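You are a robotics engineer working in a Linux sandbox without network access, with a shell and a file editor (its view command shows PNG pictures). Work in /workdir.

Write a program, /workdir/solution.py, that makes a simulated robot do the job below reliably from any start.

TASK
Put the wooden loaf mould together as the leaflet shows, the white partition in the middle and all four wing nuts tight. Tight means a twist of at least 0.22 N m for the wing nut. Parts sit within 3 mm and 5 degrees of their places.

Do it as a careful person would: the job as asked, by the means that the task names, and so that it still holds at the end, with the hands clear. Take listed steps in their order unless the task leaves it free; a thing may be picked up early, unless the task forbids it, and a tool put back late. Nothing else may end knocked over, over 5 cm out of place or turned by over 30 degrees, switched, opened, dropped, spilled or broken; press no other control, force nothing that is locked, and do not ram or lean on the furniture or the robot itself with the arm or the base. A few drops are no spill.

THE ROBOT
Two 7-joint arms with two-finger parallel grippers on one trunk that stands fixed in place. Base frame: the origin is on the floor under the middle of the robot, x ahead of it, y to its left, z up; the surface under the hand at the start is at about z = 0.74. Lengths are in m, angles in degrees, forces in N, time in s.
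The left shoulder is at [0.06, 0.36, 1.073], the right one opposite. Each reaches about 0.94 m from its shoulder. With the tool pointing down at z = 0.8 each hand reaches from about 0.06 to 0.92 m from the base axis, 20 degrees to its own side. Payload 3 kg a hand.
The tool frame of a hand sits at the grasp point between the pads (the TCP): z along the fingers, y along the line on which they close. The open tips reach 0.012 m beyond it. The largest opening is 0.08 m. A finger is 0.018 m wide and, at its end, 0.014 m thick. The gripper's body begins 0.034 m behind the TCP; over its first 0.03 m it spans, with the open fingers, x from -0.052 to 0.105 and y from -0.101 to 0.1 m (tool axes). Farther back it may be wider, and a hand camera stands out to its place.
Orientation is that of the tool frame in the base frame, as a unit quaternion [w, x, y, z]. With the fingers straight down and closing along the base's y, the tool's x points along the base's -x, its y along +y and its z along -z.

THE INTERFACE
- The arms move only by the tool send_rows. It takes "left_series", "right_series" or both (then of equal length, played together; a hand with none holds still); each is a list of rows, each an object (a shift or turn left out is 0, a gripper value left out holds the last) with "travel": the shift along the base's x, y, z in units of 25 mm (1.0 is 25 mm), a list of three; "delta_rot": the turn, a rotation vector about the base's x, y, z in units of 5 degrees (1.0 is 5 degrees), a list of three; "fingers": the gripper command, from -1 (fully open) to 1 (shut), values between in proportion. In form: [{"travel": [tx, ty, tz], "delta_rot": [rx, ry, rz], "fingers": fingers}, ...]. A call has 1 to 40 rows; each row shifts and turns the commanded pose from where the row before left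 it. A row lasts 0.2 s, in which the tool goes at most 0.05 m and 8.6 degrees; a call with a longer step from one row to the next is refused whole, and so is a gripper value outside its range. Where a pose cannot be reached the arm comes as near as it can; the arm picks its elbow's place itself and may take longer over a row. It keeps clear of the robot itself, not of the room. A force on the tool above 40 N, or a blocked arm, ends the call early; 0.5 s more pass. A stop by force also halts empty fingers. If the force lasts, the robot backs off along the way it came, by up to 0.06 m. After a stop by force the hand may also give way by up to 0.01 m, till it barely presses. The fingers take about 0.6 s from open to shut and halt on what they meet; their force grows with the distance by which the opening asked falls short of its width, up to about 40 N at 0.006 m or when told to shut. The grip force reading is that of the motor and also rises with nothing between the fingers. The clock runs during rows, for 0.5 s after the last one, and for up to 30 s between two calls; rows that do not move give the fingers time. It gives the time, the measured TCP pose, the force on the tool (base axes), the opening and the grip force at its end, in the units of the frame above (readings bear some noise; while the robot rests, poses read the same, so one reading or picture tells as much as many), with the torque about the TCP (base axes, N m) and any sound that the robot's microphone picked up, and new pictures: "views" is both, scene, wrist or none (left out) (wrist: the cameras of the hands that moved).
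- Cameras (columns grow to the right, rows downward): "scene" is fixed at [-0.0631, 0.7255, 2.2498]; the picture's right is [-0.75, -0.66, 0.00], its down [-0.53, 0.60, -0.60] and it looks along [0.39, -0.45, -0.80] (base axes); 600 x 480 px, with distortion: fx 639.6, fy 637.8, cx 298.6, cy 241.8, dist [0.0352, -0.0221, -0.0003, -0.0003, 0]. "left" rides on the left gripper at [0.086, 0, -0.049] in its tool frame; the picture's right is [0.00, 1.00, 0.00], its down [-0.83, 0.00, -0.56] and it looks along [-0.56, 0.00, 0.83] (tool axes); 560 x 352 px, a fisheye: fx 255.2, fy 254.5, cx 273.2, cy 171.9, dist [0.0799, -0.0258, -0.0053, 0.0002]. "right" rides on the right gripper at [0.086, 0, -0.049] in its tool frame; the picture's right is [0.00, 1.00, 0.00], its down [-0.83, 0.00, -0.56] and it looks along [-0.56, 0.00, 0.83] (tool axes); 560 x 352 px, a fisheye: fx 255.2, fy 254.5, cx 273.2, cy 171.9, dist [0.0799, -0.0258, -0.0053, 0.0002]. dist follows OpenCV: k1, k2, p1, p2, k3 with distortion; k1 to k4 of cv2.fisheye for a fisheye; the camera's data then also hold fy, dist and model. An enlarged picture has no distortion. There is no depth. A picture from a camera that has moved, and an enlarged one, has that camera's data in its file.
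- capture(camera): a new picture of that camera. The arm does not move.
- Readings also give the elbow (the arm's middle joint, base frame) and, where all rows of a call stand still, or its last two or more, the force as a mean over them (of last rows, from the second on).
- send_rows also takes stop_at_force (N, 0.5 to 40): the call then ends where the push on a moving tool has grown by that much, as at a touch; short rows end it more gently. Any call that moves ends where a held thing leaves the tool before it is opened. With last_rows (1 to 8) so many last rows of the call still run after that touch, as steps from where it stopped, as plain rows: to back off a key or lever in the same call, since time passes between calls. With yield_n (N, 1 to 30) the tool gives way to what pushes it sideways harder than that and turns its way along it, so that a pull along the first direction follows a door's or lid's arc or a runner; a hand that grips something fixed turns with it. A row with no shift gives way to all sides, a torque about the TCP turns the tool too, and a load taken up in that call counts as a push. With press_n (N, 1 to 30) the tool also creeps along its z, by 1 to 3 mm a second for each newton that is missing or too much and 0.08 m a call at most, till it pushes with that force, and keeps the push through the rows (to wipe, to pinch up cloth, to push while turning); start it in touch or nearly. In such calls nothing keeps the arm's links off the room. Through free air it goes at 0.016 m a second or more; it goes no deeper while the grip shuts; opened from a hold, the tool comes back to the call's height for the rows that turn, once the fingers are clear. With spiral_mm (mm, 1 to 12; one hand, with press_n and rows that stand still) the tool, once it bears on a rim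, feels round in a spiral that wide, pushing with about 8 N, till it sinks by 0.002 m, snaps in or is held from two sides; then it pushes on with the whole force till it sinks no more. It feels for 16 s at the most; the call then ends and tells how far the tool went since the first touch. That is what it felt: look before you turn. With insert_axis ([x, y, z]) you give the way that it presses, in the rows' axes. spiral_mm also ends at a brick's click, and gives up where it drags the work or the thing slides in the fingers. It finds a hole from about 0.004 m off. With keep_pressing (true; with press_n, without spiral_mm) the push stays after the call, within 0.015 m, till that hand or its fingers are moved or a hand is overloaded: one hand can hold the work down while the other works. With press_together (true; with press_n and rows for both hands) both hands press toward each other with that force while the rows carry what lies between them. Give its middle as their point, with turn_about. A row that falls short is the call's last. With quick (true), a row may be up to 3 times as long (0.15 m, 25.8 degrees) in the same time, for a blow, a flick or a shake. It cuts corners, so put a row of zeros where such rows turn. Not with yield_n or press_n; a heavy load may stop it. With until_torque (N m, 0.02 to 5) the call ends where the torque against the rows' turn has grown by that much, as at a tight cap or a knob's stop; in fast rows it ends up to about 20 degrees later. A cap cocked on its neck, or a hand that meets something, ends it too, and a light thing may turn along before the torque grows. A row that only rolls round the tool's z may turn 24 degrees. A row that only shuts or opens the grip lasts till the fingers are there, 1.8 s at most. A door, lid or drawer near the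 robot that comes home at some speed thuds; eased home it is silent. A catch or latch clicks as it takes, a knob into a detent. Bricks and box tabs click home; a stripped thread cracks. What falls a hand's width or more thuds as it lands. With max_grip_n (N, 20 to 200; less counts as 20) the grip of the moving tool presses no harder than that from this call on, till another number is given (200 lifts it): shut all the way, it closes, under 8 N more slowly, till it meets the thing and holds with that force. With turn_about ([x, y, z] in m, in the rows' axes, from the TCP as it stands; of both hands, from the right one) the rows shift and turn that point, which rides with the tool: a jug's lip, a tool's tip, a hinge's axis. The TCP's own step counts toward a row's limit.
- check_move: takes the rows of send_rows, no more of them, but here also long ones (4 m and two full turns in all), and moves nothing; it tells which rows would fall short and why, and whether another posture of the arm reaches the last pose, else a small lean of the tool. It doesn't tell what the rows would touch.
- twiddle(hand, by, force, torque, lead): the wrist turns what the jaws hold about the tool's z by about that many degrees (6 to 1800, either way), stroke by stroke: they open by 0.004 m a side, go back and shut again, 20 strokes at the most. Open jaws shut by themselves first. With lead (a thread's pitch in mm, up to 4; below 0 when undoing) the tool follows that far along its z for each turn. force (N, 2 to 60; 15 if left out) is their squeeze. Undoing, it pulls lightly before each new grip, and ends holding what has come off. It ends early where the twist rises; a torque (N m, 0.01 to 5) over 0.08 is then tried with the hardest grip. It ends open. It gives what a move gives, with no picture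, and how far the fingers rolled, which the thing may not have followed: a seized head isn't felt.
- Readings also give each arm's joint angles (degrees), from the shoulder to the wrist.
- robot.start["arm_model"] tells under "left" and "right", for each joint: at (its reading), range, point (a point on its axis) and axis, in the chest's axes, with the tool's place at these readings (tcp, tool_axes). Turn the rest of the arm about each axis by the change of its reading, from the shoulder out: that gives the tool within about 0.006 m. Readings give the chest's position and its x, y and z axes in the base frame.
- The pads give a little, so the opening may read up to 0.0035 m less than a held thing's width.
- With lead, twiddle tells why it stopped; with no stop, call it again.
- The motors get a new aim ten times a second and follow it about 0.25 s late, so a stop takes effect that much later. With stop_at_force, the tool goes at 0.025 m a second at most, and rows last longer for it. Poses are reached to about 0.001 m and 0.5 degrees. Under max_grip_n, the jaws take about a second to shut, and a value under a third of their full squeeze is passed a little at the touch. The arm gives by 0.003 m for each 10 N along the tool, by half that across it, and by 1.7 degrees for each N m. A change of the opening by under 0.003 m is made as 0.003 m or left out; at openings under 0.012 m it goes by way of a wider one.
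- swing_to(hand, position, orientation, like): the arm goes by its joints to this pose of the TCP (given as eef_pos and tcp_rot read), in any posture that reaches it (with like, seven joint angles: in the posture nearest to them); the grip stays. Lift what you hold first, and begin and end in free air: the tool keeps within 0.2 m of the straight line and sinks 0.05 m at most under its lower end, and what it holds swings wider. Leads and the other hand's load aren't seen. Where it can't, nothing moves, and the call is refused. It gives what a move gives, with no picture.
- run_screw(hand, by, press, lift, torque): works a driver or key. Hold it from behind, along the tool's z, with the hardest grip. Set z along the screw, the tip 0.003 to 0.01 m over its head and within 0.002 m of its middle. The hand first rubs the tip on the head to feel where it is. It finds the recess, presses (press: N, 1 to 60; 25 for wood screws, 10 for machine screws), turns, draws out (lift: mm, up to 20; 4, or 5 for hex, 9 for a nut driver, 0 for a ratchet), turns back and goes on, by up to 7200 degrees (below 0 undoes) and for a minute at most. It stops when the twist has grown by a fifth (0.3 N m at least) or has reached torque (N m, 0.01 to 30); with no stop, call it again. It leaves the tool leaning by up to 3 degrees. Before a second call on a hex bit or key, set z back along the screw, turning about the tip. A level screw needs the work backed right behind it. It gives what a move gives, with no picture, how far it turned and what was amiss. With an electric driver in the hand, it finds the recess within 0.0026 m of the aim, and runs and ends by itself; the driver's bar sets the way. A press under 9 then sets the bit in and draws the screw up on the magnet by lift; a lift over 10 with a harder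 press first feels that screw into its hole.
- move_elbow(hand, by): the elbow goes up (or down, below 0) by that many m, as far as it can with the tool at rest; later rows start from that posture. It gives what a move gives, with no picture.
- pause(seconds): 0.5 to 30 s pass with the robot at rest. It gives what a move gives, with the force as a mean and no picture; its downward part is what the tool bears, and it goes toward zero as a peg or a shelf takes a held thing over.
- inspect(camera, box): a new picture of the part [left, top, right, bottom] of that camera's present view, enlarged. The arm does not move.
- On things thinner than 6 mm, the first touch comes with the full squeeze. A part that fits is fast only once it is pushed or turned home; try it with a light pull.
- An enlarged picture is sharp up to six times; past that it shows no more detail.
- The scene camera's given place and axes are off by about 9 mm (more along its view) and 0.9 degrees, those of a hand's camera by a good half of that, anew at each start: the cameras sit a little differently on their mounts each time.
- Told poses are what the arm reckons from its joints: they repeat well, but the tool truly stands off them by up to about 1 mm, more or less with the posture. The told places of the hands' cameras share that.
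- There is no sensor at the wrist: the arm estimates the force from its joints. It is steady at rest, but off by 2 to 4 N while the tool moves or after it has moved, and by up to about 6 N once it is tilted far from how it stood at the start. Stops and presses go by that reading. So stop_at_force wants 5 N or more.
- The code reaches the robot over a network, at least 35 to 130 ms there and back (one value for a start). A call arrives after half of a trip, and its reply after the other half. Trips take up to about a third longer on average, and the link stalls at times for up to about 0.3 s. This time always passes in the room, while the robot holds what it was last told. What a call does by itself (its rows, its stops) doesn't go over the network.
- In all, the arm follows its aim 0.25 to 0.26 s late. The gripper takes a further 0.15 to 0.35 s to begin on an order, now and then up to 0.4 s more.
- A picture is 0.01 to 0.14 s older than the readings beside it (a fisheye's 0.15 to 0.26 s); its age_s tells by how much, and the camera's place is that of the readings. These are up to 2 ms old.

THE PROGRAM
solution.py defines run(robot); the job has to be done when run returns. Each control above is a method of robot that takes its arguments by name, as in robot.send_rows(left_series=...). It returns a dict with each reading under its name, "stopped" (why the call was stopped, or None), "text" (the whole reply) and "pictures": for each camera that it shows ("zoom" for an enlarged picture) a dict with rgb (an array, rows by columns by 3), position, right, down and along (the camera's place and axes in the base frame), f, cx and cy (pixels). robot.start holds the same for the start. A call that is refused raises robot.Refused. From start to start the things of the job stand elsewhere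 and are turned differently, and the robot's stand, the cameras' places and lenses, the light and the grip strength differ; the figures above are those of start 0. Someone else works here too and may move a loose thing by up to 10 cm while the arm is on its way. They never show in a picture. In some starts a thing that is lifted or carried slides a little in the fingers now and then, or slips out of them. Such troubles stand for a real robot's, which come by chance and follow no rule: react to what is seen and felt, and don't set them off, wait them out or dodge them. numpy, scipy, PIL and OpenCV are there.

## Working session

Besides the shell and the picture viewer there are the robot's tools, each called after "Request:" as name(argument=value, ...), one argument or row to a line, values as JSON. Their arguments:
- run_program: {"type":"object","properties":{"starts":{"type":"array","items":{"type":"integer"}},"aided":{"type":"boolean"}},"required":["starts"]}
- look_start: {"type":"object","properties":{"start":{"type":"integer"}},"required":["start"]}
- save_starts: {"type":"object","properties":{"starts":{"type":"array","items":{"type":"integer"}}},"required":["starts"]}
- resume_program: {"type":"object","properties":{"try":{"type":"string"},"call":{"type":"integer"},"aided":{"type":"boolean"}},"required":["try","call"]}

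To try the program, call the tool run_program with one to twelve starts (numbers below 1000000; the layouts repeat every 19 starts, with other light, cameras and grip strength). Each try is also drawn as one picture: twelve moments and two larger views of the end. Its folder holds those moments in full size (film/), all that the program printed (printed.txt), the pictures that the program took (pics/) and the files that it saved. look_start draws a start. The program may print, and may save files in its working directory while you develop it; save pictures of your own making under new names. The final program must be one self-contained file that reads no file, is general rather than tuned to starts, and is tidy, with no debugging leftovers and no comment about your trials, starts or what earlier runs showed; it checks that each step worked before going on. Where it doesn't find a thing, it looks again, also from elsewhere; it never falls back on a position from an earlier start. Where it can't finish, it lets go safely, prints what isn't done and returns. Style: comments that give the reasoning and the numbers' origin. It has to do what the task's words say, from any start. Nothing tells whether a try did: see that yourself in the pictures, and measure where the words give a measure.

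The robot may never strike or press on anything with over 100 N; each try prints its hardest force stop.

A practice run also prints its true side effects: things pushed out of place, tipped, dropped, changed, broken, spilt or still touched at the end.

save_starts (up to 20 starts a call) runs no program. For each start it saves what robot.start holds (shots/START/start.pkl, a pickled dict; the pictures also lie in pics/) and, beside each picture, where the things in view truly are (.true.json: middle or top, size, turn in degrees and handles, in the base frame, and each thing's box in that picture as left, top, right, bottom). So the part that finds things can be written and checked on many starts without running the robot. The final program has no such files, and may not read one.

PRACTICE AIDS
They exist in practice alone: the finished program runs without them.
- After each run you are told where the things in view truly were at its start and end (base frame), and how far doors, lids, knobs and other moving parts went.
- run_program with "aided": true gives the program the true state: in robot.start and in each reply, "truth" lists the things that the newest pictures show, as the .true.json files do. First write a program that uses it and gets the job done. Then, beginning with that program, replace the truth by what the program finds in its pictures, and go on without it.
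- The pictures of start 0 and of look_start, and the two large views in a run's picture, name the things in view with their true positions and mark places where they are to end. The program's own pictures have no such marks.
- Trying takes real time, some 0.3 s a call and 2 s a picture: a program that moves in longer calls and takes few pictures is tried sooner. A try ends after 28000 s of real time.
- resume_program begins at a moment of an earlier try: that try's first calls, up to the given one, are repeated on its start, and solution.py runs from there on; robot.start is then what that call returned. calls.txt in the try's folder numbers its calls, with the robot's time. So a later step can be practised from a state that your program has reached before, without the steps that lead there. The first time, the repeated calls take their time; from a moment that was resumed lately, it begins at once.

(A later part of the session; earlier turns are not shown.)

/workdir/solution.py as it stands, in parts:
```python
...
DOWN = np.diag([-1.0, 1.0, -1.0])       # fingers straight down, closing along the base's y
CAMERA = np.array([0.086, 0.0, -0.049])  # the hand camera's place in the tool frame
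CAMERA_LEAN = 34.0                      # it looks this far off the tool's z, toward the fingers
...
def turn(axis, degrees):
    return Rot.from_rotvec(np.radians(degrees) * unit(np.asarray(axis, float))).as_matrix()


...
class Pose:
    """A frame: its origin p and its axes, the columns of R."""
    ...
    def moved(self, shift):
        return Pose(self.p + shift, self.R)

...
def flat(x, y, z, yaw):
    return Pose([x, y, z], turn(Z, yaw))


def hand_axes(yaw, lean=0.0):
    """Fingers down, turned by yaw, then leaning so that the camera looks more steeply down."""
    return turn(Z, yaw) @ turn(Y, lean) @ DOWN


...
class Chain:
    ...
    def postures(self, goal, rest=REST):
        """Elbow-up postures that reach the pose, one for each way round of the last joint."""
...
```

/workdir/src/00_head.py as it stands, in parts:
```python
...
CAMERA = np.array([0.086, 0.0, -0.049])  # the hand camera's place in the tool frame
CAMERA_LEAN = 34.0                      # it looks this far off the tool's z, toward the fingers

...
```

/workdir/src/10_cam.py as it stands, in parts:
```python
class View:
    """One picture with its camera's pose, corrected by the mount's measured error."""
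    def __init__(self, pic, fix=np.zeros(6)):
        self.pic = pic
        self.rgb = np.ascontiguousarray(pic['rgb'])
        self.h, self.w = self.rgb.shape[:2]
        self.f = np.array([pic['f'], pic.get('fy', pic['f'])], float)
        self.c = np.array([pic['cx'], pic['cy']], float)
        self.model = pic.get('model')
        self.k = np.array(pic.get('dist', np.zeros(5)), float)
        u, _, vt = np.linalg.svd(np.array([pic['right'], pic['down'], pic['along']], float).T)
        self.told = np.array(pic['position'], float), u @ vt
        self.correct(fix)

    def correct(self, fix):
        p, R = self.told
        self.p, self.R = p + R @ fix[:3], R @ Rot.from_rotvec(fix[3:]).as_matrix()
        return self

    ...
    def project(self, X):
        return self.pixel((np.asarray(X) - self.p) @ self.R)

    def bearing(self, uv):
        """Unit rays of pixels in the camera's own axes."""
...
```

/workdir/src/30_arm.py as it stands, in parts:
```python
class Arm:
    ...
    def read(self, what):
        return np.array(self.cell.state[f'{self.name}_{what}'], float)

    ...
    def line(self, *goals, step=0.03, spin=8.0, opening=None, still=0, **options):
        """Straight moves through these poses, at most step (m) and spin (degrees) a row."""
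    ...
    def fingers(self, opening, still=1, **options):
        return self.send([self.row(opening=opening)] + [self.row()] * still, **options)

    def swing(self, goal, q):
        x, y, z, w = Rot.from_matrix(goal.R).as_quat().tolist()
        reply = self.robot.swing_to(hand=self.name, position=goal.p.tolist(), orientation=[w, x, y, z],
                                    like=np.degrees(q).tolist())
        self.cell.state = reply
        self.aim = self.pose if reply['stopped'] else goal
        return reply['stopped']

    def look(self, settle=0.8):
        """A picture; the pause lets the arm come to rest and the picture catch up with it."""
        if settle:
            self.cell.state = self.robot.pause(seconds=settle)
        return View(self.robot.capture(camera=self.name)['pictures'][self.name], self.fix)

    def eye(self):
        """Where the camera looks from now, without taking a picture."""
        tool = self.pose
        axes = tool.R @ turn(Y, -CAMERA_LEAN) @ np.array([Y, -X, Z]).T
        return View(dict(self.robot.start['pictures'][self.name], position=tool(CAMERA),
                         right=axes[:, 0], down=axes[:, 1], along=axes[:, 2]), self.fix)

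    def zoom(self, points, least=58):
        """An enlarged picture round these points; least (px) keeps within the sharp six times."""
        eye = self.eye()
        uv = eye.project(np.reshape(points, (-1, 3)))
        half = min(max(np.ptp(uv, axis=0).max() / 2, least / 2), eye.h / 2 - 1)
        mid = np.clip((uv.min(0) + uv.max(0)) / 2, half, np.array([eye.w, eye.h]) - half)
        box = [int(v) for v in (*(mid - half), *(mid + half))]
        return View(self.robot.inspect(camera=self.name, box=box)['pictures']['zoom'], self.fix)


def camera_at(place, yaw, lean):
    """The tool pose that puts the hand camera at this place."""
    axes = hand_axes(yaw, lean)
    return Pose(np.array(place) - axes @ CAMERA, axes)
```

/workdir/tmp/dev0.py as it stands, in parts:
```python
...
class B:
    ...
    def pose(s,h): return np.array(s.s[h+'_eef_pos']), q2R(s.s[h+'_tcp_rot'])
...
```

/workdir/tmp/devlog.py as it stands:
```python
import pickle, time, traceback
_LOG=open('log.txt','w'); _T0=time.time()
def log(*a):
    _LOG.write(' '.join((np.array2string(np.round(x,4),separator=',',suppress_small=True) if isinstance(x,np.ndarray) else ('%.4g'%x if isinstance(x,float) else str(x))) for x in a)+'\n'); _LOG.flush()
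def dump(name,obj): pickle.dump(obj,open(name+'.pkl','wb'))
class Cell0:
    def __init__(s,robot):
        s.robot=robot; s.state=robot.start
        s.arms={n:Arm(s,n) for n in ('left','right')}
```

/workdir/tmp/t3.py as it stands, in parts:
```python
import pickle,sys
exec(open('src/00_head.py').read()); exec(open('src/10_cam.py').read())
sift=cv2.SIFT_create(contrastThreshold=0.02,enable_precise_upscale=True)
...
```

View /workdir/tmp/a.png

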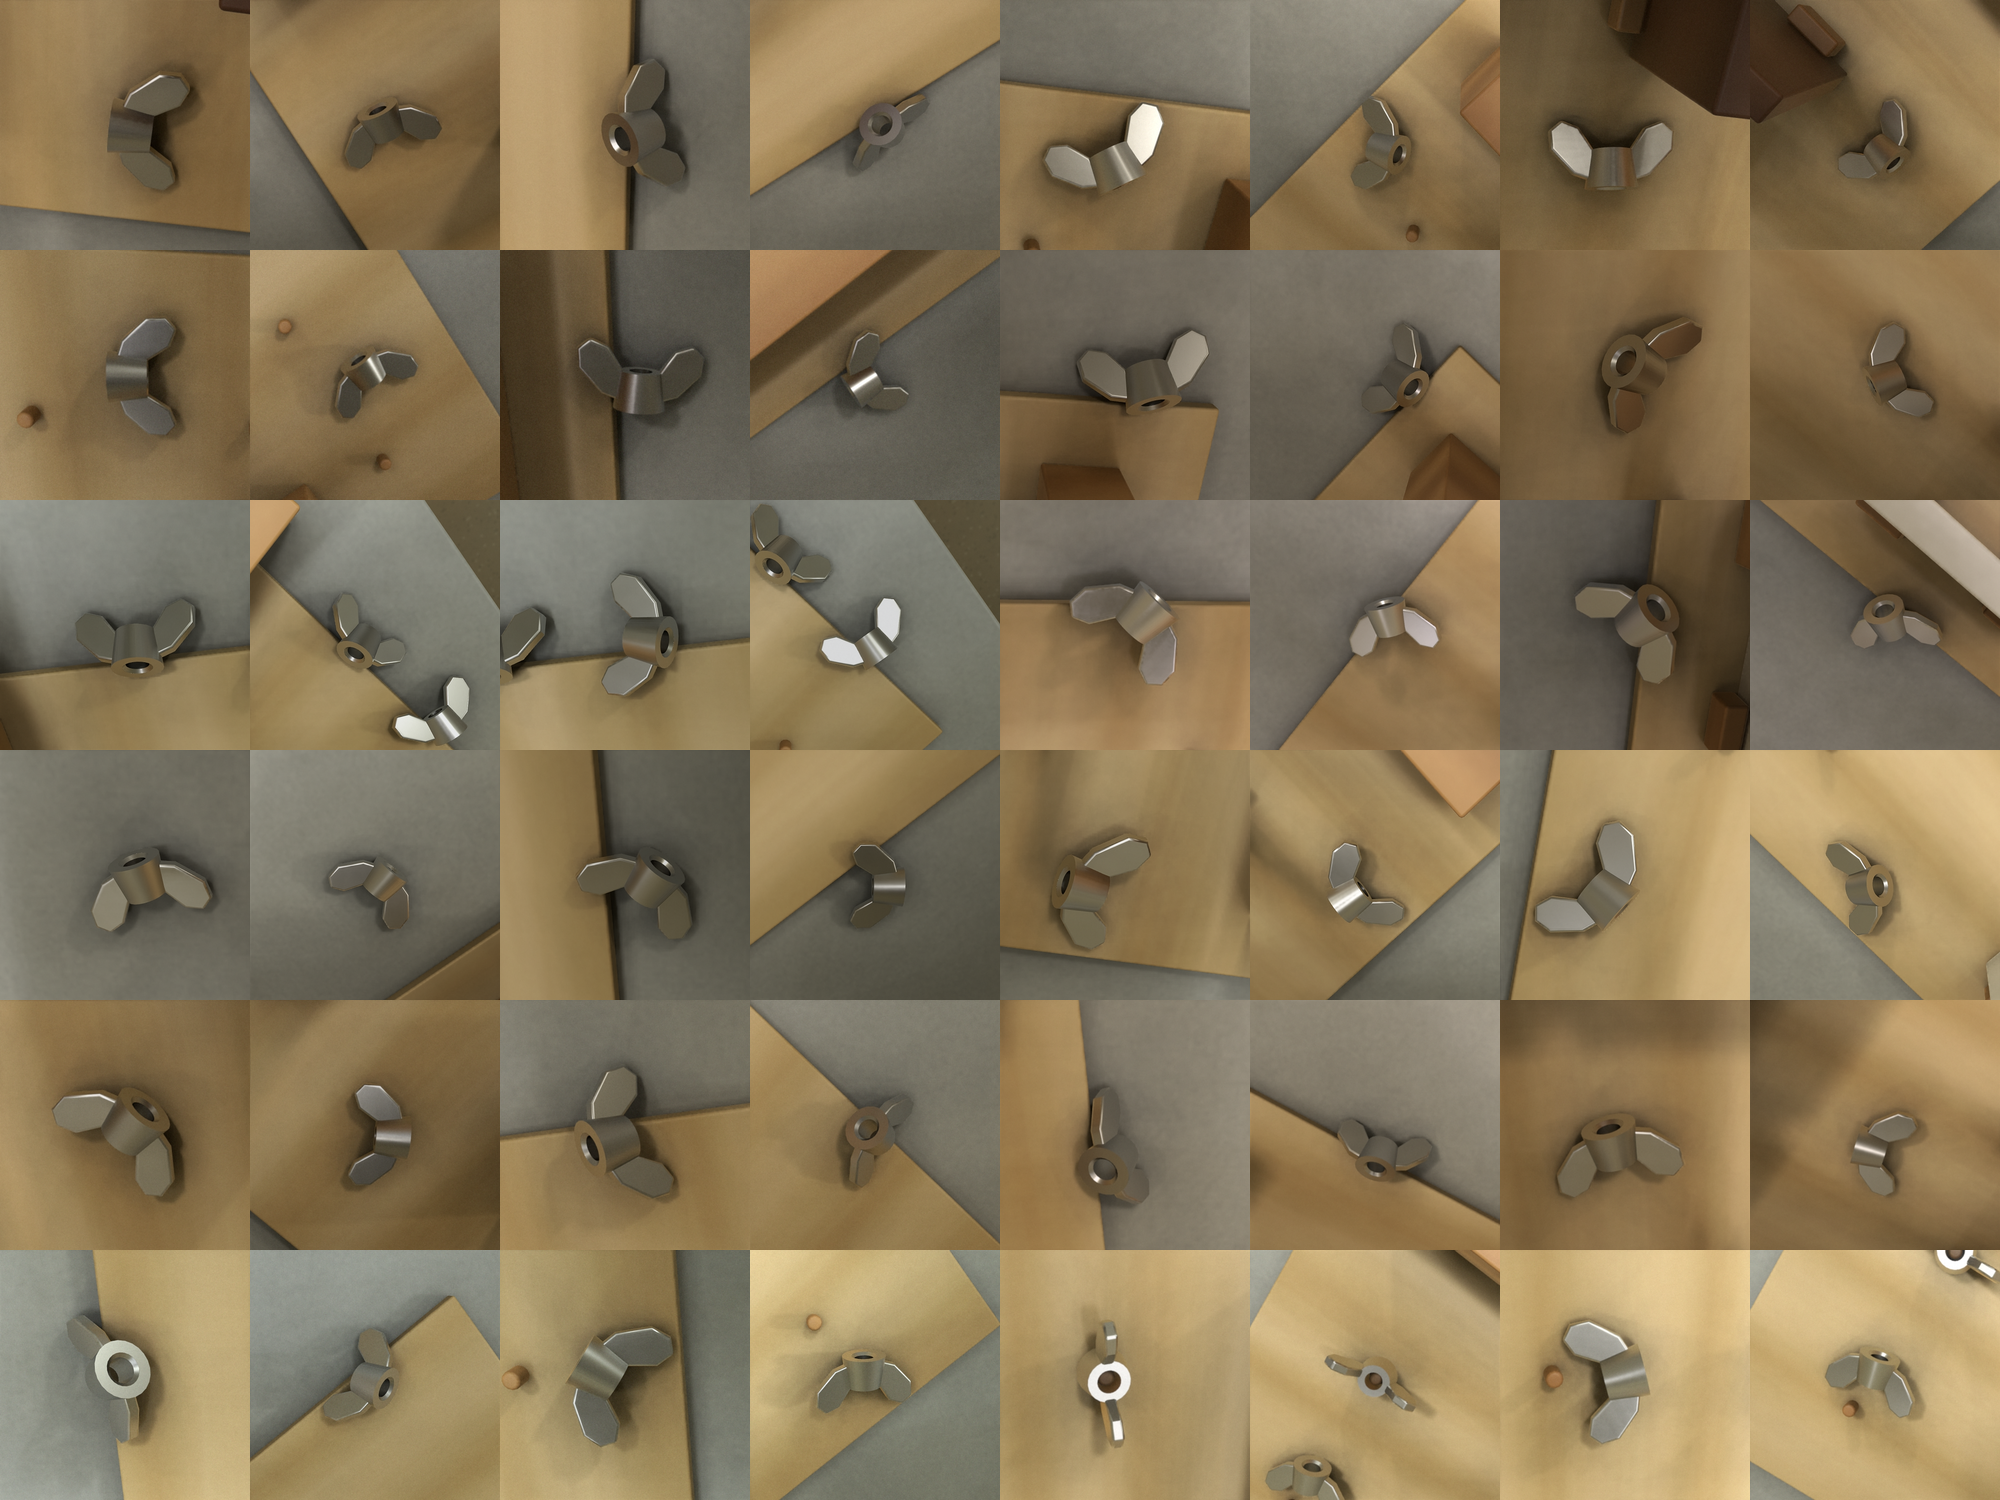

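```bash
cd /workdir; sed -i 's/^CAMERA_LEAN = 34.0 /CAMERA_LEAN = 34.2 /' src/00_head.py
cat > src/15_cal.py <<'E'
def feature_pairs(views):
    """Features matched between views: both views' numbers and both rays."""
    sift = cv2.SIFT_create(contrastThreshold=0.015, enable_precise_upscale=True)
    found = []
    for view in views:
        keys, looks = sift.detectAndCompute(cv2.cvtColor(view.rgb, cv2.COLOR_RGB2GRAY), None)
        found.append((view.bearing(np.array([k.pt for k in keys])), looks))
    pairs = []
    for i, (rays_i, looks_i) in enumerate(found):
        for j, (rays_j, looks_j) in enumerate(found[:i]):
            for best, second in cv2.BFMatcher().knnMatch(looks_i, looks_j, k=2):
                a, b = rays_i[best.queryIdx], rays_j[best.trainIdx]
                if best.distance < 0.78 * second.distance and a @ b < 0.9999:  # else it rides with the hand
                    pairs.append([i, j, *a, *b])
    pairs = np.array(pairs)
    return pairs[:, 0].astype(int), pairs[:, 1].astype(int), pairs[:, 2:5], pairs[:, 5:8]


def cross_rays(views, pairs):
    """For each pair of rays: the angle by which they miss, their meeting point and its least range."""
    i, j, a, b = pairs
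    places, axes = np.array([v.p for v in views]), np.array([v.R for v in views])
    a, b = np.einsum('nij,nj->ni', axes[i], a), np.einsum('nij,nj->ni', axes[j], b)
    base, normal = places[j] - places[i], np.cross(a, b)
    square = (normal ** 2).sum(1) + 1e-12
    range_a, range_b = [(np.cross(base, ray) * normal).sum(1) / square for ray in (b, a)]
    miss = (base * normal).sum(1) / np.sqrt(square) / np.hypot(range_a, range_b)
    return miss, places[i] + a * range_a[:, None], np.minimum(range_a, range_b)


def calibrate(views):
    """The mount's error (shift, turn; camera axes) that makes matched rays meet, and those points."""
    pairs = feature_pairs(views)
    miss, points, near = cross_rays([v.correct(np.zeros(6)) for v in views], pairs)
    keep = (np.abs(miss) < 0.06) & (near > 0.12) & (near < 0.9) & (points[:, 2] < 1.03)
    pairs = [part[keep] for part in pairs]
    fix = np.zeros(6)
    for scale in (0.015, 0.004, 0.001):  # from the told error down to a quarter of a pixel
        fix = least_squares(lambda f: cross_rays([v.correct(f) for v in views], pairs)[0], fix,
                            loss='cauchy', f_scale=scale, x_scale=[1e-3] * 3 + [3e-3] * 3).x
    miss, points, _ = cross_rays([v.correct(fix) for v in views], pairs)
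    return fix, points[np.abs(miss) < 0.002]


E
cat > tmp/lib.py <<'E'
import glob,pickle,time,sys
from PIL import Image
for f in sorted(glob.glob('/workdir/src/[0-9]*.py')): exec(compile(open(f).read(),f,'exec'))
def log(*a): print(*[(np.array2string(np.round(x,4),separator=',',suppress_small=True) if isinstance(x,np.ndarray) else ('%.4g'%x if isinstance(x,float) else x)) for x in a])
def save(name,ims,cols,size=None):
    ims=[Image.fromarray(np.clip(i,0,255).astype(np.uint8)).convert('RGB') for i in ims]
    if size: ims=[i.resize((size,int(size*i.height/i.width)),Image.LANCZOS) for i in ims]
    w=max(i.width for i in ims); h=max(i.height for i in ims)
    W=Image.new('RGB',(w*cols,h*((len(ims)+cols-1)//cols)))
    for k,i in enumerate(ims): W.paste(i,((k%cols)*w,(k//cols)*h))
    W.save('/workdir/tmp/'+name+'.png')
def rect(view,pose,hx,hy,res):
    xs=np.arange(-hx,hx,res)+res/2; ys=np.arange(-hy,hy,res)+res/2
    G=np.stack([*np.meshgrid(xs,-ys),np.zeros((len(ys),len(xs)))],-1)
    uv=view.project(pose(G)).astype(np.float32)
    return cv2.remap(view.rgb,uv[...,0],uv[...,1],cv2.INTER_CUBIC)
STARTS=[0,2,5,6,8,9,10,11,12,14,18]
def load(s):
    d=pickle.load(open(f'/workdir/runs/007_start{s}/survey.pkl','rb'))
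    fx=pickle.load(open('/workdir/tmp/fixes.pkl','rb'))[s]
    d['V']={n:[View(p,fx[n]) for p in d[n]] for n in ('left','right')}; d['fix']=fx
    d['nuts']=[(t,[View(p,fx[n]) for p in rec]) for n in ('left','right') for t,rec in d[n+'_nuts']]
    return d
E
cat > tmp/t4.py <<'E'
exec(open('tmp/lib.py').read())
fx={}
for s in STARTS:
    d=pickle.load(open(f'runs/007_start{s}/survey.pkl','rb')); fx[s]={}
    for n in ('left','right'):
        V=[View(p) for p in d[n]]; t=time.time(); f,P=calibrate(V); fx[s][n]=f
        f2,_=calibrate(V[:1]+V[2:]); f3,_=calibrate(V[:5])
        z=P[:,2]; m=[np.median(z[abs(z-h)<0.003])-h for h in (0.74,0.746,0.812)]
        log(s,n,(f*([1e3]*3+[57.3]*3)).round(2),len(P),'d',((f2-f)*([1e3]*3+[57.3]*3)).round(2),np.round(np.array(m)*1e3,1))
pickle.dump(fx,open('tmp/fixes.pkl','wb'))
d=load(8); save('a',[v.rgb for v in d['V']['left']+d['V']['right']],3)
E
python3 tmp/t4.py
```

```text
0 left [-4.37, 2.46, 4.5 , 0.38, 0.34, 0.11] 490 d [-0.02,-0.36, 0.86,-0.  ,-0.  , 0.04] [ 1.8,-1.1,-1.3]
0 right [ 1.3 ,-1.93,-2.9 , 0.41, 0.42,-0.29] 569 d [ 0.68,-0.78, 3.28, 0.03,-0.06, 0.01] [-0.3, 0.8,-0.8]
2 left [-1.82, 1.59,13.07,-0.31, 0.05,-0.  ] 435 d [ 0.66, 0.  ,-1.66,-0.04,-0.07, 0.07] [ 1. ,-0.2,-1.8]
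2 right [-2.71,-1.16,-2.53, 0.11, 0.17, 0.08] 690 d [ 0.5 ,-0.04, 0.17, 0.  ,-0.05, 0.02] [ 1.2,-0.7,-0.5]
5 left [-1.4 , 5.28,-7.89, 0.26, 0.74, 0.37] 342 d [ 0.05,-0.11, 0.79, 0.01,-0.01,-0.  ] [ 0.2,-0.8,-0.5]
5 right [-4.53, 4.2 , 4.7 ,-0.01,-0.3 ,-0.18] 360 d [ 0.1 , 0.02,-0.54,-0.01,-0.01, 0.01] [ 1. ,-1. ,-1.8]
6 left [ 2.97, 0.24,-7.03,-0.14, 0.16,-0.13] 321 d [ 0.01,-0.04, 0.8 , 0.02,-0.01, 0.01] [-0.7, 1. ,-0.3]
6 right [-3.56, 4.27, 1.07, 0.11, 0.06,-0.29] 469 d [ 0.18,-0.35, 1.23,-0.01,-0.02,-0.07] [-0.6, 0.1,-0.6]
8 left [ 0.44,-0.92,-5.4 ,-0.33,-0.34, 0.29] 508 d [-0.05, 0.05,-0.27,-0.  , 0.01,-0.01] [-0.1,-0.3,-0.5]
8 right [ 6.78,-0.03, 2.91, 0.15, 0.18, 0.43] 493 d [ 0.3 ,-0.22, 0.44,-0.  ,-0.03, 0.02] [-0.3,-0.5,-1.7]
9 left [ 1.92,-0.96, 0.74,-0.54, 0.21, 0.47] 532 d [-0.04, 0.  , 1.  , 0.03, 0.01,-0.02] [ 1.8, 0.1,-1.4]
9 right [ 1.46,-1.78,-9.31, 0.14, 0.33,-0.03] 626 d [ 0.22,-0.19,-0.  ,-0.02,-0.02,-0.02] [ 0.8, 0.7,-0.6]
10 left [ -0.35, -2.23,-14.97,  0.14, -0.13, -0.13] 316 d [-0.33,-0.21, 1.12, 0.02, 0.03,-0.07] [ 0.4,-0. , 0.6]
10 right [ 4.32, 1.31,-4.15, 0.43,-0.14,-0.01] 572 d [ 0.83, 0.35,-1.23,-0.01,-0.08, 0.07] [-0. ,-0.3,-1.1]
11 left [-0.28, 2.43, 6.65,-0.32,-0.16,-0.3 ] 660 d [-0.05,-0.63, 1.65,-0.  , 0.  , 0.01] [ 1.6,-0.4,-0.8]
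11 right [-0.26,-0.14, 9.18, 0.1 ,-0.24, 0.11] 372 d [-0.17, 0.31,-1.67,-0.03, 0.01,-0.01] [ 0.7,-0. ,-0.7]
12 left [-0.17,-1.78,11.58,-0.26, 0.51,-0.2 ] 589 d [ 0.15, 0.04, 0.29, 0.01,-0.01, 0.  ] [ 1.3,-0.1,-0.3]
12 right [-0.45,-2.25,-1.79, 0.76, 0.06,-0.11] 469 d [ 0.26, 0.13,-1.22,-0.02,-0.03, 0.04] [ 1. ,-0.4,-1.4]
14 left [-0.71, 1.37, 2.71,-0.03, 0.13, 0.29] 623 d [ 0.26,-0.21,-0.43,-0.03,-0.03, 0.04] [-0.5, 0. ,-0.9]
14 right [3.01,3.29,5.18,0.14,0.15,0.09] 661 d [ 0.95,-0.27, 1.54, 0.04,-0.08, 0.1 ] [ 1.1, 0.4,-0. ]
18 left [ 5.61, 1.75, 9.03,-0.01, 0.27, 0.2 ] 535 d [ 0.04,-0.37, 0.73,-0.02,-0.  , 0.02] [ 1.1,-0.7,-0.1]
18 right [ 2.14, 3.62,-1.78, 0.01, 0.4 ,-0.25] 749 d [ 0.14, 0.08,-0.03, 0.01,-0.02, 0.02] [0.7,0.8,0.1]
```

View /workdir/tmp/a.png

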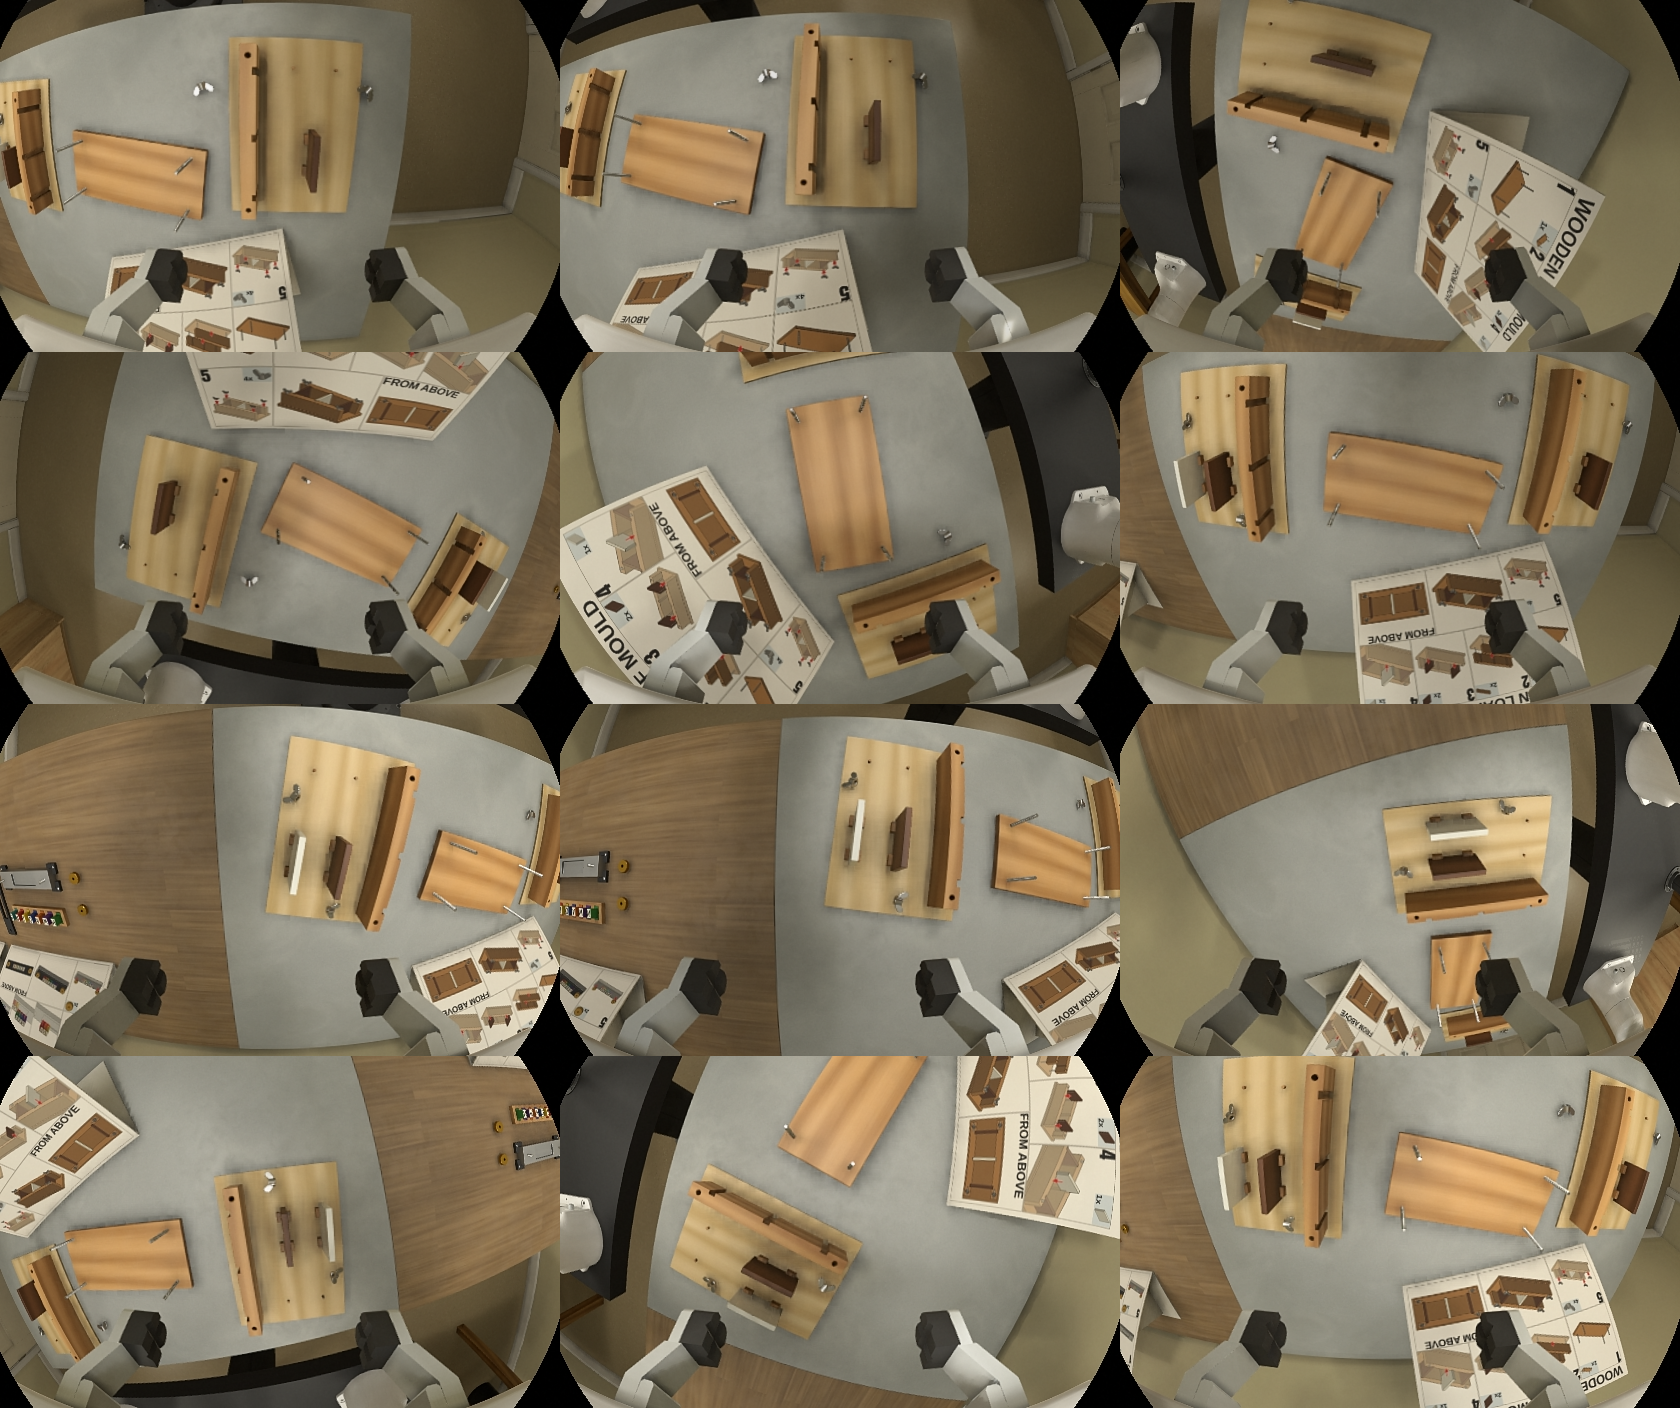

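```bash
cd /workdir; python3 - <<'E'
import re
s=open('src/10_cam.py').read()
s=s.replace("""    def __init__(self, pic, fix=np.zeros(6)):
        self.pic = pic""","""    def __init__(self, pic, fix=np.zeros(6), tcp=None, opening=None):
        self.pic, self.opening, self.tool = pic, opening, None""")
s=s.replace("""        self.told = np.array(pic['position'], float), u @ vt
""","""        self.told = np.array(pic['position'], float), u @ vt
        if tcp is not None:
            # The told place and the told TCP differ by up to 1 mm; moves go by the TCP, so it rules.
            self.tool = Pose(tcp, u @ vt @ MOUNT.T)
            self.told = self.tool(CAMERA), u @ vt
""")
s="MOUNT = turn(Y, -CAMERA_LEAN) @ np.array([Y, -X, Z]).T  # the camera's axes in the tool frame\n\n\n"+s
open('src/10_cam.py','w').write(s)
s=open('src/30_arm.py').read()
s=s.replace("""return View(self.robot.capture(camera=self.name)['pictures'][self.name], self.fix)""","""return self.view(self.robot.capture(camera=self.name)['pictures'][self.name])

    def view(self, pic):
        return View(pic, self.fix, self.pose.p, self.opening)""")
s=s.replace("""        tool = self.pose
        axes = tool.R @ turn(Y, -CAMERA_LEAN) @ np.array([Y, -X, Z]).T
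        return View(dict(self.robot.start['pictures'][self.name], position=tool(CAMERA),
                         right=axes[:, 0], down=axes[:, 1], along=axes[:, 2]), self.fix)""","""        right, down, along = (self.pose.R @ MOUNT).T
        return self.view(dict(self.robot.start['pictures'][self.name], right=right, down=down, along=along))""")
s=s.replace("return View(self.robot.inspect(camera=self.name, box=box)['pictures']['zoom'], self.fix)","return self.view(self.robot.inspect(camera=self.name, box=box)['pictures']['zoom'])")
open('src/30_arm.py','w').write(s)
E
cat >> tmp/devlog.py <<'E'
def pk(v): return (v.pic,v.tool.p,v.opening)
def T(robot,name,k=0):
    t=[t for t in robot.start['truth'] if t['name'].startswith(name)][k]; return flat(*t['centre'],t['yaw'])
def go(a,g):
    qs=a.chain.postures(g); return a.swing(g,qs[0])
E
cat >> tmp/lib.py <<'E'
def uv_(r,fix=np.zeros(6)): return View(r[0],fix,r[1],r[2])
E
cat src/[0-3]*.py tmp/devlog.py - > solution.py <<'E'
SURVEY=[((0.42,0.36,1.17),0,15),((0.62,0.36,1.16),0,38),((0.60,0.47,1.17),-75,5),((0.66,0.25,1.2),-165,20),((0.58,0.08,1.18),70,25),((0.42,0.06,1.15),0,5),((0.45,0.1,1.1),0,-15),((0.62,0.0,1.08),90,35),((0.58,0.2,1.08),-100,35),((0.55,0.1,1.1),-150,-5)]
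def run(robot):
    c=Cell0(robot); out={}
    for a in c.arms.values(): go(a,Pose([0.35,0.45*a.sign,1.1],DOWN))
    for n,a in c.arms.items():
        V=[]
        for (x,y,z),yaw,lean in SURVEY:
            go(a,camera_at([x,y*a.sign,z],yaw*a.sign,lean)); V.append(a.look())
        a.fix,P=calibrate(V); log(n,a.fix,len(P))
        out[n]={'survey':[pk(v) for v in V],'fix':a.fix,'fingers':[],'close':[]}
        go(a,Pose([0.45,0.0,0.93],hand_axes(0,0)))
        for op in (0.08,0.04,0.012):
            a.fingers(op,still=3)
            for sg in (-1,1): out[n]['fingers'].append(pk(a.zoom(a.pose(np.array([[x,sg*(op/2+y),z] for x in (-.012,.012) for y in (-.004,.018) for z in (-0.016,.016)])))))
        a.fingers(0.08)
        if n=='right':
            S=T(robot,'grooved',1); B=T(robot,'studded')
            for x in (-0.115,0,0.115):
                p=S([x,0,0.033]); g=camera_at(p+[-0.03,0,0.16],0,15); go(a,g); a.look()
                out[n]['close'].append(pk(a.zoom(p+np.array([[1,1,0],[-1,-1,0]])*0.035)))
            for x,y in ((1,1),(1,-1),(-1,1),(-1,-1)):
                p=B([x*0.122,y*0.052,0.0]); g=camera_at(p+[-0.06,0,0.2],0,10); go(a,g); a.look()
                out[n]['close'].append(pk(a.zoom(p+np.array([[1,1,1.2],[-1,-1,-1],[1,1,-1],[-1,-1,1.2]])*[0.03,0.03,0.04])))
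            a.line(a.aim.moved(Z*0.1))
        go(a,Pose([0.35,0.45*a.sign,1.1],DOWN))
    dump('geo',out)
    # how low can a leaning hand go over bare table
    a=c.arms['right']
    a.fingers(0.036)
    for lean in (0,20,30,-45,-60,-70):
        g=Pose([0.55,-0.47,0.86],hand_axes(90,lean))
        if lean==0: go(a,g.moved(Z*0.15))
        a.line(g); a.line(g.moved(-Z*0.06),still=3)
        st=a.line(g.moved(-Z*0.13),step=0.002,stop_at_force=6)
        log(lean,a.pose.p,np.degrees(a.q),a.read('contact_force'),a.read('ft_torque'),st)
        a.line(Pose(g.p,a.aim.R))
E
python3 -c "
import json
for s in (8,15,18): print(json.load(open(f'shots/{s}/pics/000_scene.true.json'))['things'][0])"
```

```text
{'name': 'studded base board', 'centre': [0.571, 0.087, 0.786], 'size': [0.29, 0.14, 0.092], 'yaw': 80.0, 'tilt': 0, 'foot_top_z': [0.74, 0.832], 'box': [199, 173, 338, 293]}
{'name': 'studded base board', 'centre': [0.53, 0.145, 0.786], 'size': [0.29, 0.14, 0.092], 'yaw': 14.0, 'tilt': 0, 'foot_top_z': [0.74, 0.832], 'box': [198, 119, 354, 248]}
{'name': 'studded base board', 'centre': [0.608, 0.086, 0.786], 'size': [0.29, 0.14, 0.092], 'yaw': 86.0, 'tilt': 0, 'foot_top_z': [0.74, 0.832], 'box': [316, 168, 426, 295]}
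```

Request:
run_program(
  starts=[8,15,18],
  aided=true,
)

```text
start 8: the program crashed; ended at 125 s after 101 calls; force stops 0; side effects: none; picture: runs/008_start8/film.png
truly, at the start (base frame, m): studded base board middle [0.571, 0.087, 0.786], turned 80.0 degrees; grooved side middle [0.495, 0.32, 0.779], turned -2.0 degrees; end wall middle [0.538, 0.421, 0.779], turned -92.0 degrees; grooved side middle [0.51, -0.166, 0.779], turned -8.0 degrees; end wall middle [0.539, -0.248, 0.779], turned -98.0 degrees; loaf partition middle [0.529, -0.317, 0.779], turned -98.0 degrees; wing nut middle [0.421, 0.24, 0.746], turned 104.0 degrees; wing nut middle [0.428, 0.516, 0.746], turned 52.0 degrees; wing nut middle [0.633, -0.244, 0.752], turned 161.0 degrees; wing nut middle [0.428, -0.321, 0.752], turned -38.0 degrees; right mould parts board middle [0.5, -0.238, 0.749], turned -98.0 degrees; loaf mould leaflet middle [0.832, 0.192, 0.873], turned -76.0 degrees; left mould parts board middle [0.497, 0.392, 0.749], turned -92.0 degrees
truly, at the end (base frame, m): studded base board middle [0.571, 0.087, 0.786], turned 80.0 degrees; grooved side middle [0.495, 0.32, 0.779], turned -2.0 degrees; end wall middle [0.538, 0.421, 0.779], turned -92.0 degrees; grooved side middle [0.51, -0.166, 0.779], turned -8.0 degrees; end wall middle [0.539, -0.248, 0.779], turned -98.0 degrees; loaf partition middle [0.529, -0.317, 0.779], turned -98.0 degrees; wing nut middle [0.421, 0.24, 0.746], turned 104.0 degrees; wing nut middle [0.428, 0.516, 0.746], turned 52.0 degrees; wing nut middle [0.633, -0.244, 0.752], turned 161.0 degrees; wing nut middle [0.428, -0.321, 0.752], turned -38.0 degrees; left mould parts board middle [0.497, 0.392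, 0.749], turned -92.0 degrees; loaf mould leaflet middle [0.832, 0.192, 0.873], turned -76.0 degrees
Traceback (most recent call last):
  File "solution.py", line 379, in run
    p=B([x*0.122,y*0.052,0.0]); g=camera_at(p+[-0.06,0,0.2],0,10); go(a,g); a.look()
                                                                   ~~^^^^^
  File "solution.py", line 357, in go
    qs=a.chain.postures(g); return a.swing(g,qs[0])
                                             ~~^^^
IndexError: list index out of range

start 15: the program crashed; ended at 126 s after 97 calls; force stops 0; side effects: none; picture: runs/008_start15/film.png
truly, at the start (base frame, m): studded base board middle [0.53, 0.145, 0.786], turned 14.0 degrees; grooved side middle [0.491, 0.34, 0.779], turned -168.0 degrees; end wall middle [0.56, 0.445, 0.779], turned -81.0 degrees; grooved side middle [0.504, -0.122, 0.779], turned 11.0 degrees; end wall middle [0.508, -0.198, 0.779], turned -81.0 degrees; loaf partition middle [0.519, -0.267, 0.779], turned -81.0 degrees; wing nut middle [0.366, 0.374, 0.746], turned 158.0 degrees; wing nut middle [0.469, 0.432, 0.752], turned -28.0 degrees; wing nut middle [0.347, -0.246, 0.752], turned 15.0 degrees; wing nut middle [0.385, -0.314, 0.752], turned -155.0 degrees; left mould parts board middle [0.525, 0.409, 0.749], turned -81.0 degrees; right mould parts board middle [0.468, -0.199, 0.749], turned -81.0 degrees; loaf mould leaflet middle [0.848, 0.067, 0.873], turned -88.0 degrees
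truly, at the end (base frame, m): studded base board middle [0.53, 0.145, 0.786], turned 14.0 degrees; grooved side middle [0.491, 0.34, 0.779], turned -168.0 degrees; end wall middle [0.56, 0.445, 0.779], turned -81.0 degrees; grooved side middle [0.504, -0.122, 0.779], turned 11.0 degrees; end wall middle [0.508, -0.198, 0.779], turned -81.0 degrees; loaf partition middle [0.519, -0.267, 0.779], turned -81.0 degrees; wing nut middle [0.469, 0.432, 0.752], turned -28.0 degrees; wing nut middle [0.347, -0.246, 0.752], turned 15.0 degrees; wing nut middle [0.385, -0.314, 0.752], turned -155.0 degrees; loaf mould leaflet middle [0.848, 0.067, 0.873], turned -88.0 degrees; right mould parts board middle [0.468, -0.199, 0.749], turned -81.0 degrees; left mould parts board middle [0.525, 0.409, 0.749], turned -81.0 degrees
Traceback (most recent call last):
  File "solution.py", line 379, in run
    p=B([x*0.122,y*0.052,0.0]); g=camera_at(p+[-0.06,0,0.2],0,10); go(a,g); a.look()
                                                                   ~~^^^^^
  File "solution.py", line 357, in go
    qs=a.chain.postures(g); return a.swing(g,qs[0])
                                             ~~^^^
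IndexError: list index out of range

start 18: the program crashed; ended at 129 s after 101 calls; force stops 0; side effects: none; picture: runs/008_start18/film.png
truly, at the start (base frame, m): studded base board middle [0.608, 0.086, 0.786], turned 86.0 degrees; grooved side middle [0.582, 0.359, 0.779], turned 179.0 degrees; end wall middle [0.523, 0.439, 0.779], turned -89.0 degrees; grooved side middle [0.461, -0.13, 0.779], turned 5.0 degrees; end wall middle [0.507, -0.203, 0.779], turned -85.0 degrees; loaf partition middle [0.512, -0.273, 0.779], turned -85.0 degrees; wing nut middle [0.372, 0.299, 0.751], turned 22.0 degrees; wing nut middle [0.377, 0.499, 0.752], turned 145.0 degrees; wing nut middle [0.361, -0.205, 0.756], turned 10.0 degrees; wing nut middle [0.367, -0.259, 0.752], turned 18.0 degrees; left mould parts board middle [0.483, 0.409, 0.749], turned -89.0 degrees; right mould parts board middle [0.467, -0.201, 0.749], turned -85.0 degrees; loaf mould leaflet middle [0.835, 0.009, 0.873], turned -92.0 degrees
truly, at the end (base frame, m): studded base board middle [0.608, 0.086, 0.786], turned 86.0 degrees; grooved side middle [0.582, 0.359, 0.779], turned 179.0 degrees; end wall middle [0.523, 0.439, 0.779], turned -89.0 degrees; grooved side middle [0.461, -0.13, 0.779], turned 5.0 degrees; end wall middle [0.507, -0.203, 0.779], turned -85.0 degrees; loaf partition middle [0.512, -0.273, 0.779], turned -85.0 degrees; wing nut middle [0.372, 0.299, 0.751], turned 22.0 degrees; wing nut middle [0.377, 0.499, 0.752], turned 145.0 degrees; wing nut middle [0.361, -0.205, 0.756], turned 10.0 degrees; wing nut middle [0.367, -0.259, 0.752], turned 18.0 degrees; left mould parts board middle [0.483, 0.409, 0.749], turned -89.0 degrees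; loaf mould leaflet middle [0.835, 0.009, 0.873], turned -92.0 degrees
Traceback (most recent call last):
  File "solution.py", line 379, in run
    p=B([x*0.122,y*0.052,0.0]); g=camera_at(p+[-0.06,0,0.2],0,10); go(a,g); a.look()
                                                                   ~~^^^^^
  File "solution.py", line 357, in go
    qs=a.chain.postures(g); return a.swing(g,qs[0])
                                             ~~^^^
IndexError: list index out of range
```

```bash
cd /workdir; cat runs/008_start*/log.txt | cut -c1-230; cat > tmp/t5.py <<'E'
exec(open('tmp/lib.py').read())
d=pickle.load(open('runs/008_start8/geo.pkl','rb'))
save('a',[r[0]['rgb'] for r in d['right']['fingers']+d['right']['close'][:6]],4,480)
E
python3 tmp/t5.py
```

```text
left [-0.0019,-0.0057, 0.0047, 0.0099,-0.0027,-0.002 ] 2200
right [-0.0006,-0.0009,-0.0017, 0.0039,-0.0027, 0.0009] 1978
left [ 0.0047, 0.0016, 0.0088,-0.0003, 0.0063, 0.0017] 1691
right [ 0.0017, 0.0029,-0.0006,-0.001 , 0.0074,-0.005 ] 2033
left [ 0.0002,-0.0008,-0.0046,-0.0052,-0.0058, 0.0047] 1531
right [ 0.0062,-0.0003, 0.003 , 0.0017, 0.0035, 0.0065] 1188Traceback (most recent call last):
  File "/workdir/tmp/t5.py", line 2, in <module>
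    d=pickle.load(open('runs/008_start8/geo.pkl','rb'))
                  ~~~~^^^^^^^^^^^^^^^^^^^^^^^^^^^^^^^^
FileNotFoundError: [Errno 2] No such file or directory: 'runs/008_start8/geo.pkl'
```

View /workdir/tmp/a.png

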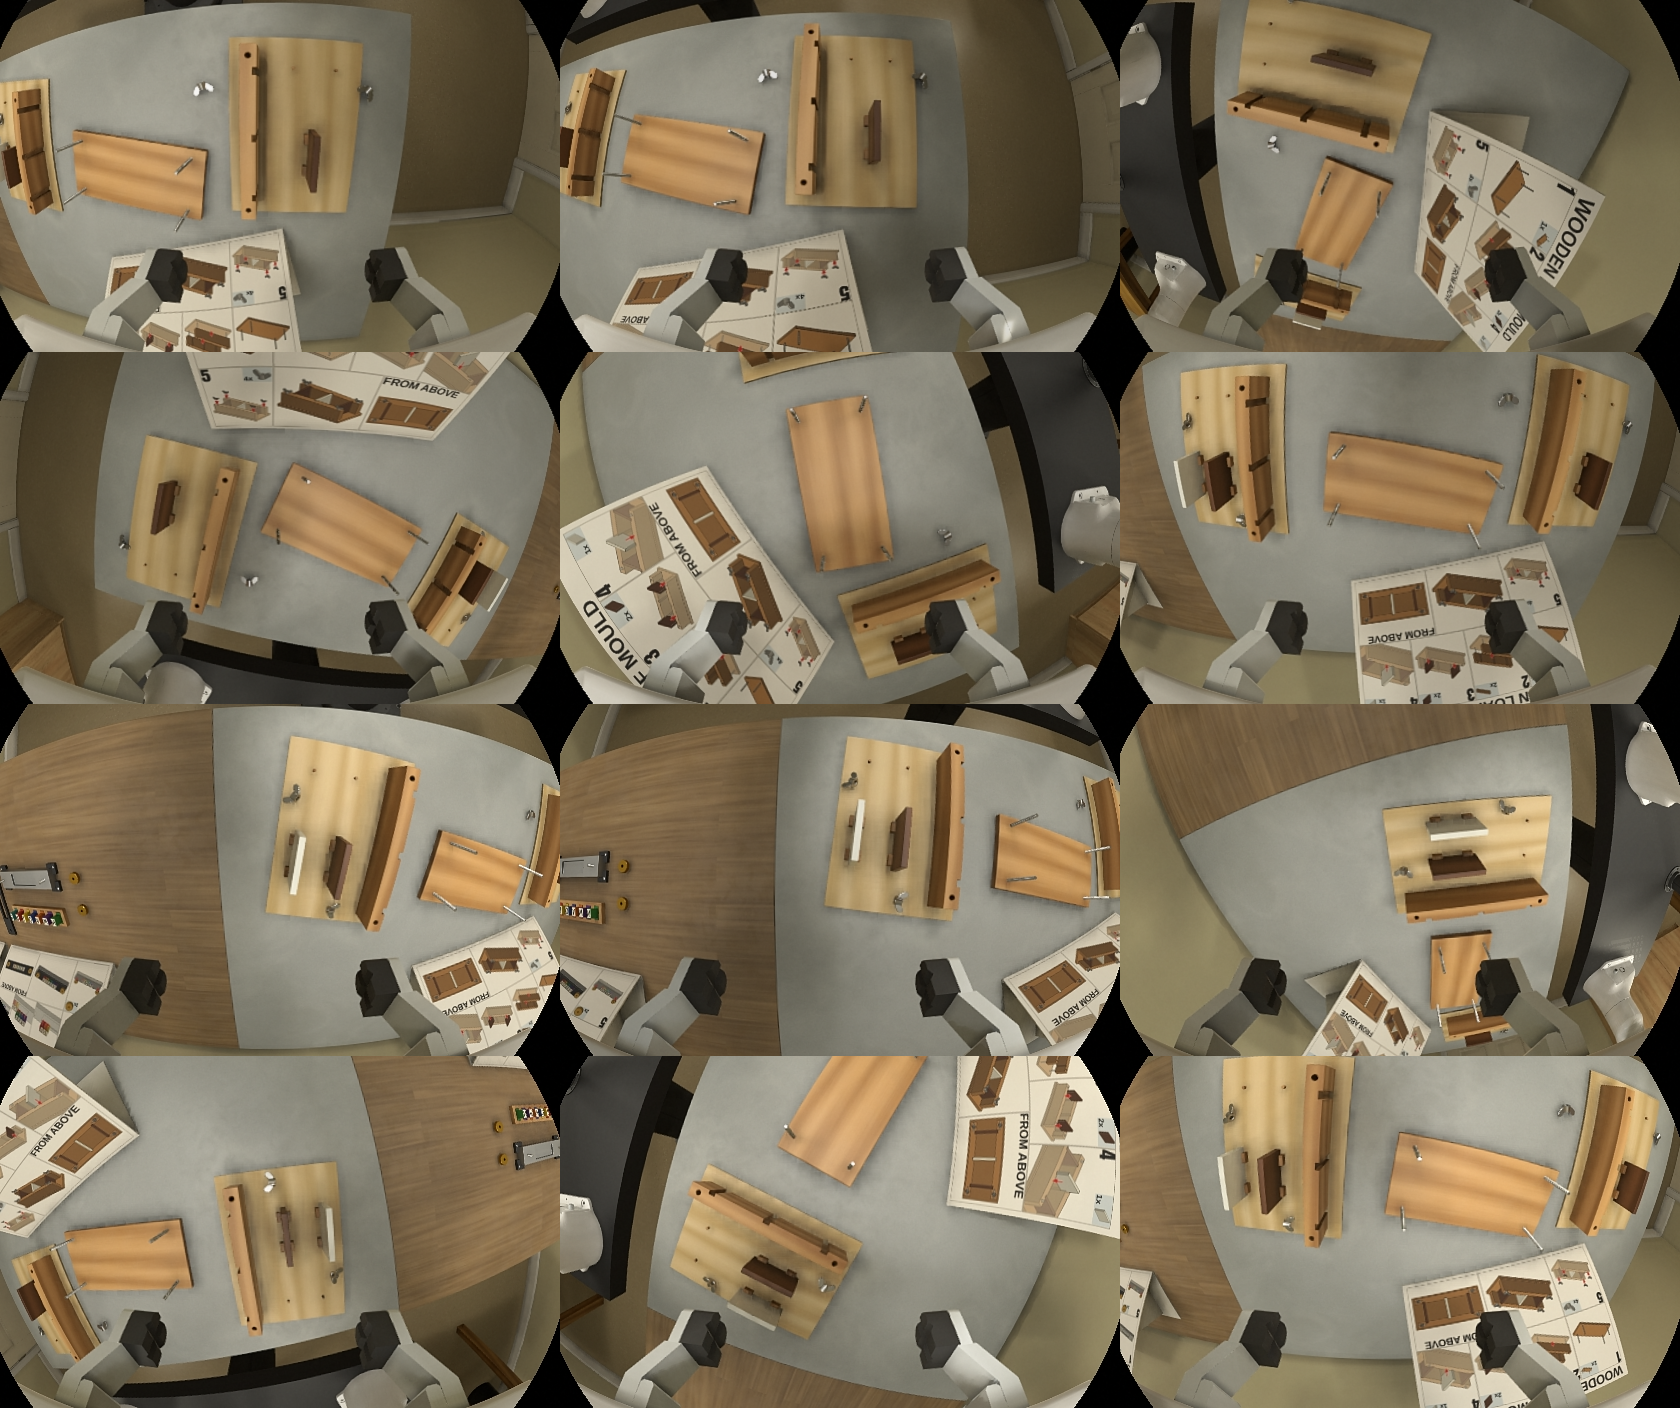

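```bash
cd /workdir; python3 - <<'E'
s=open('solution.py').read()
s=s.replace("g=camera_at(p+[-0.06,0,0.2],0,10); go(a,g); a.look()","g=camera_at(p+[-0.09,-0.03,0.2],0,0)\n                if not a.chain.postures(g): continue\n                go(a,g); a.look()")
s=s.replace("        go(a,Pose([0.35,0.45*a.sign,1.1],DOWN))\n    dump('geo',out)","        dump('geo',out); go(a,Pose([0.35,0.45*a.sign,1.1],DOWN))")
open('solution.py','w').write(s)
E
```

```text
(no output)
```

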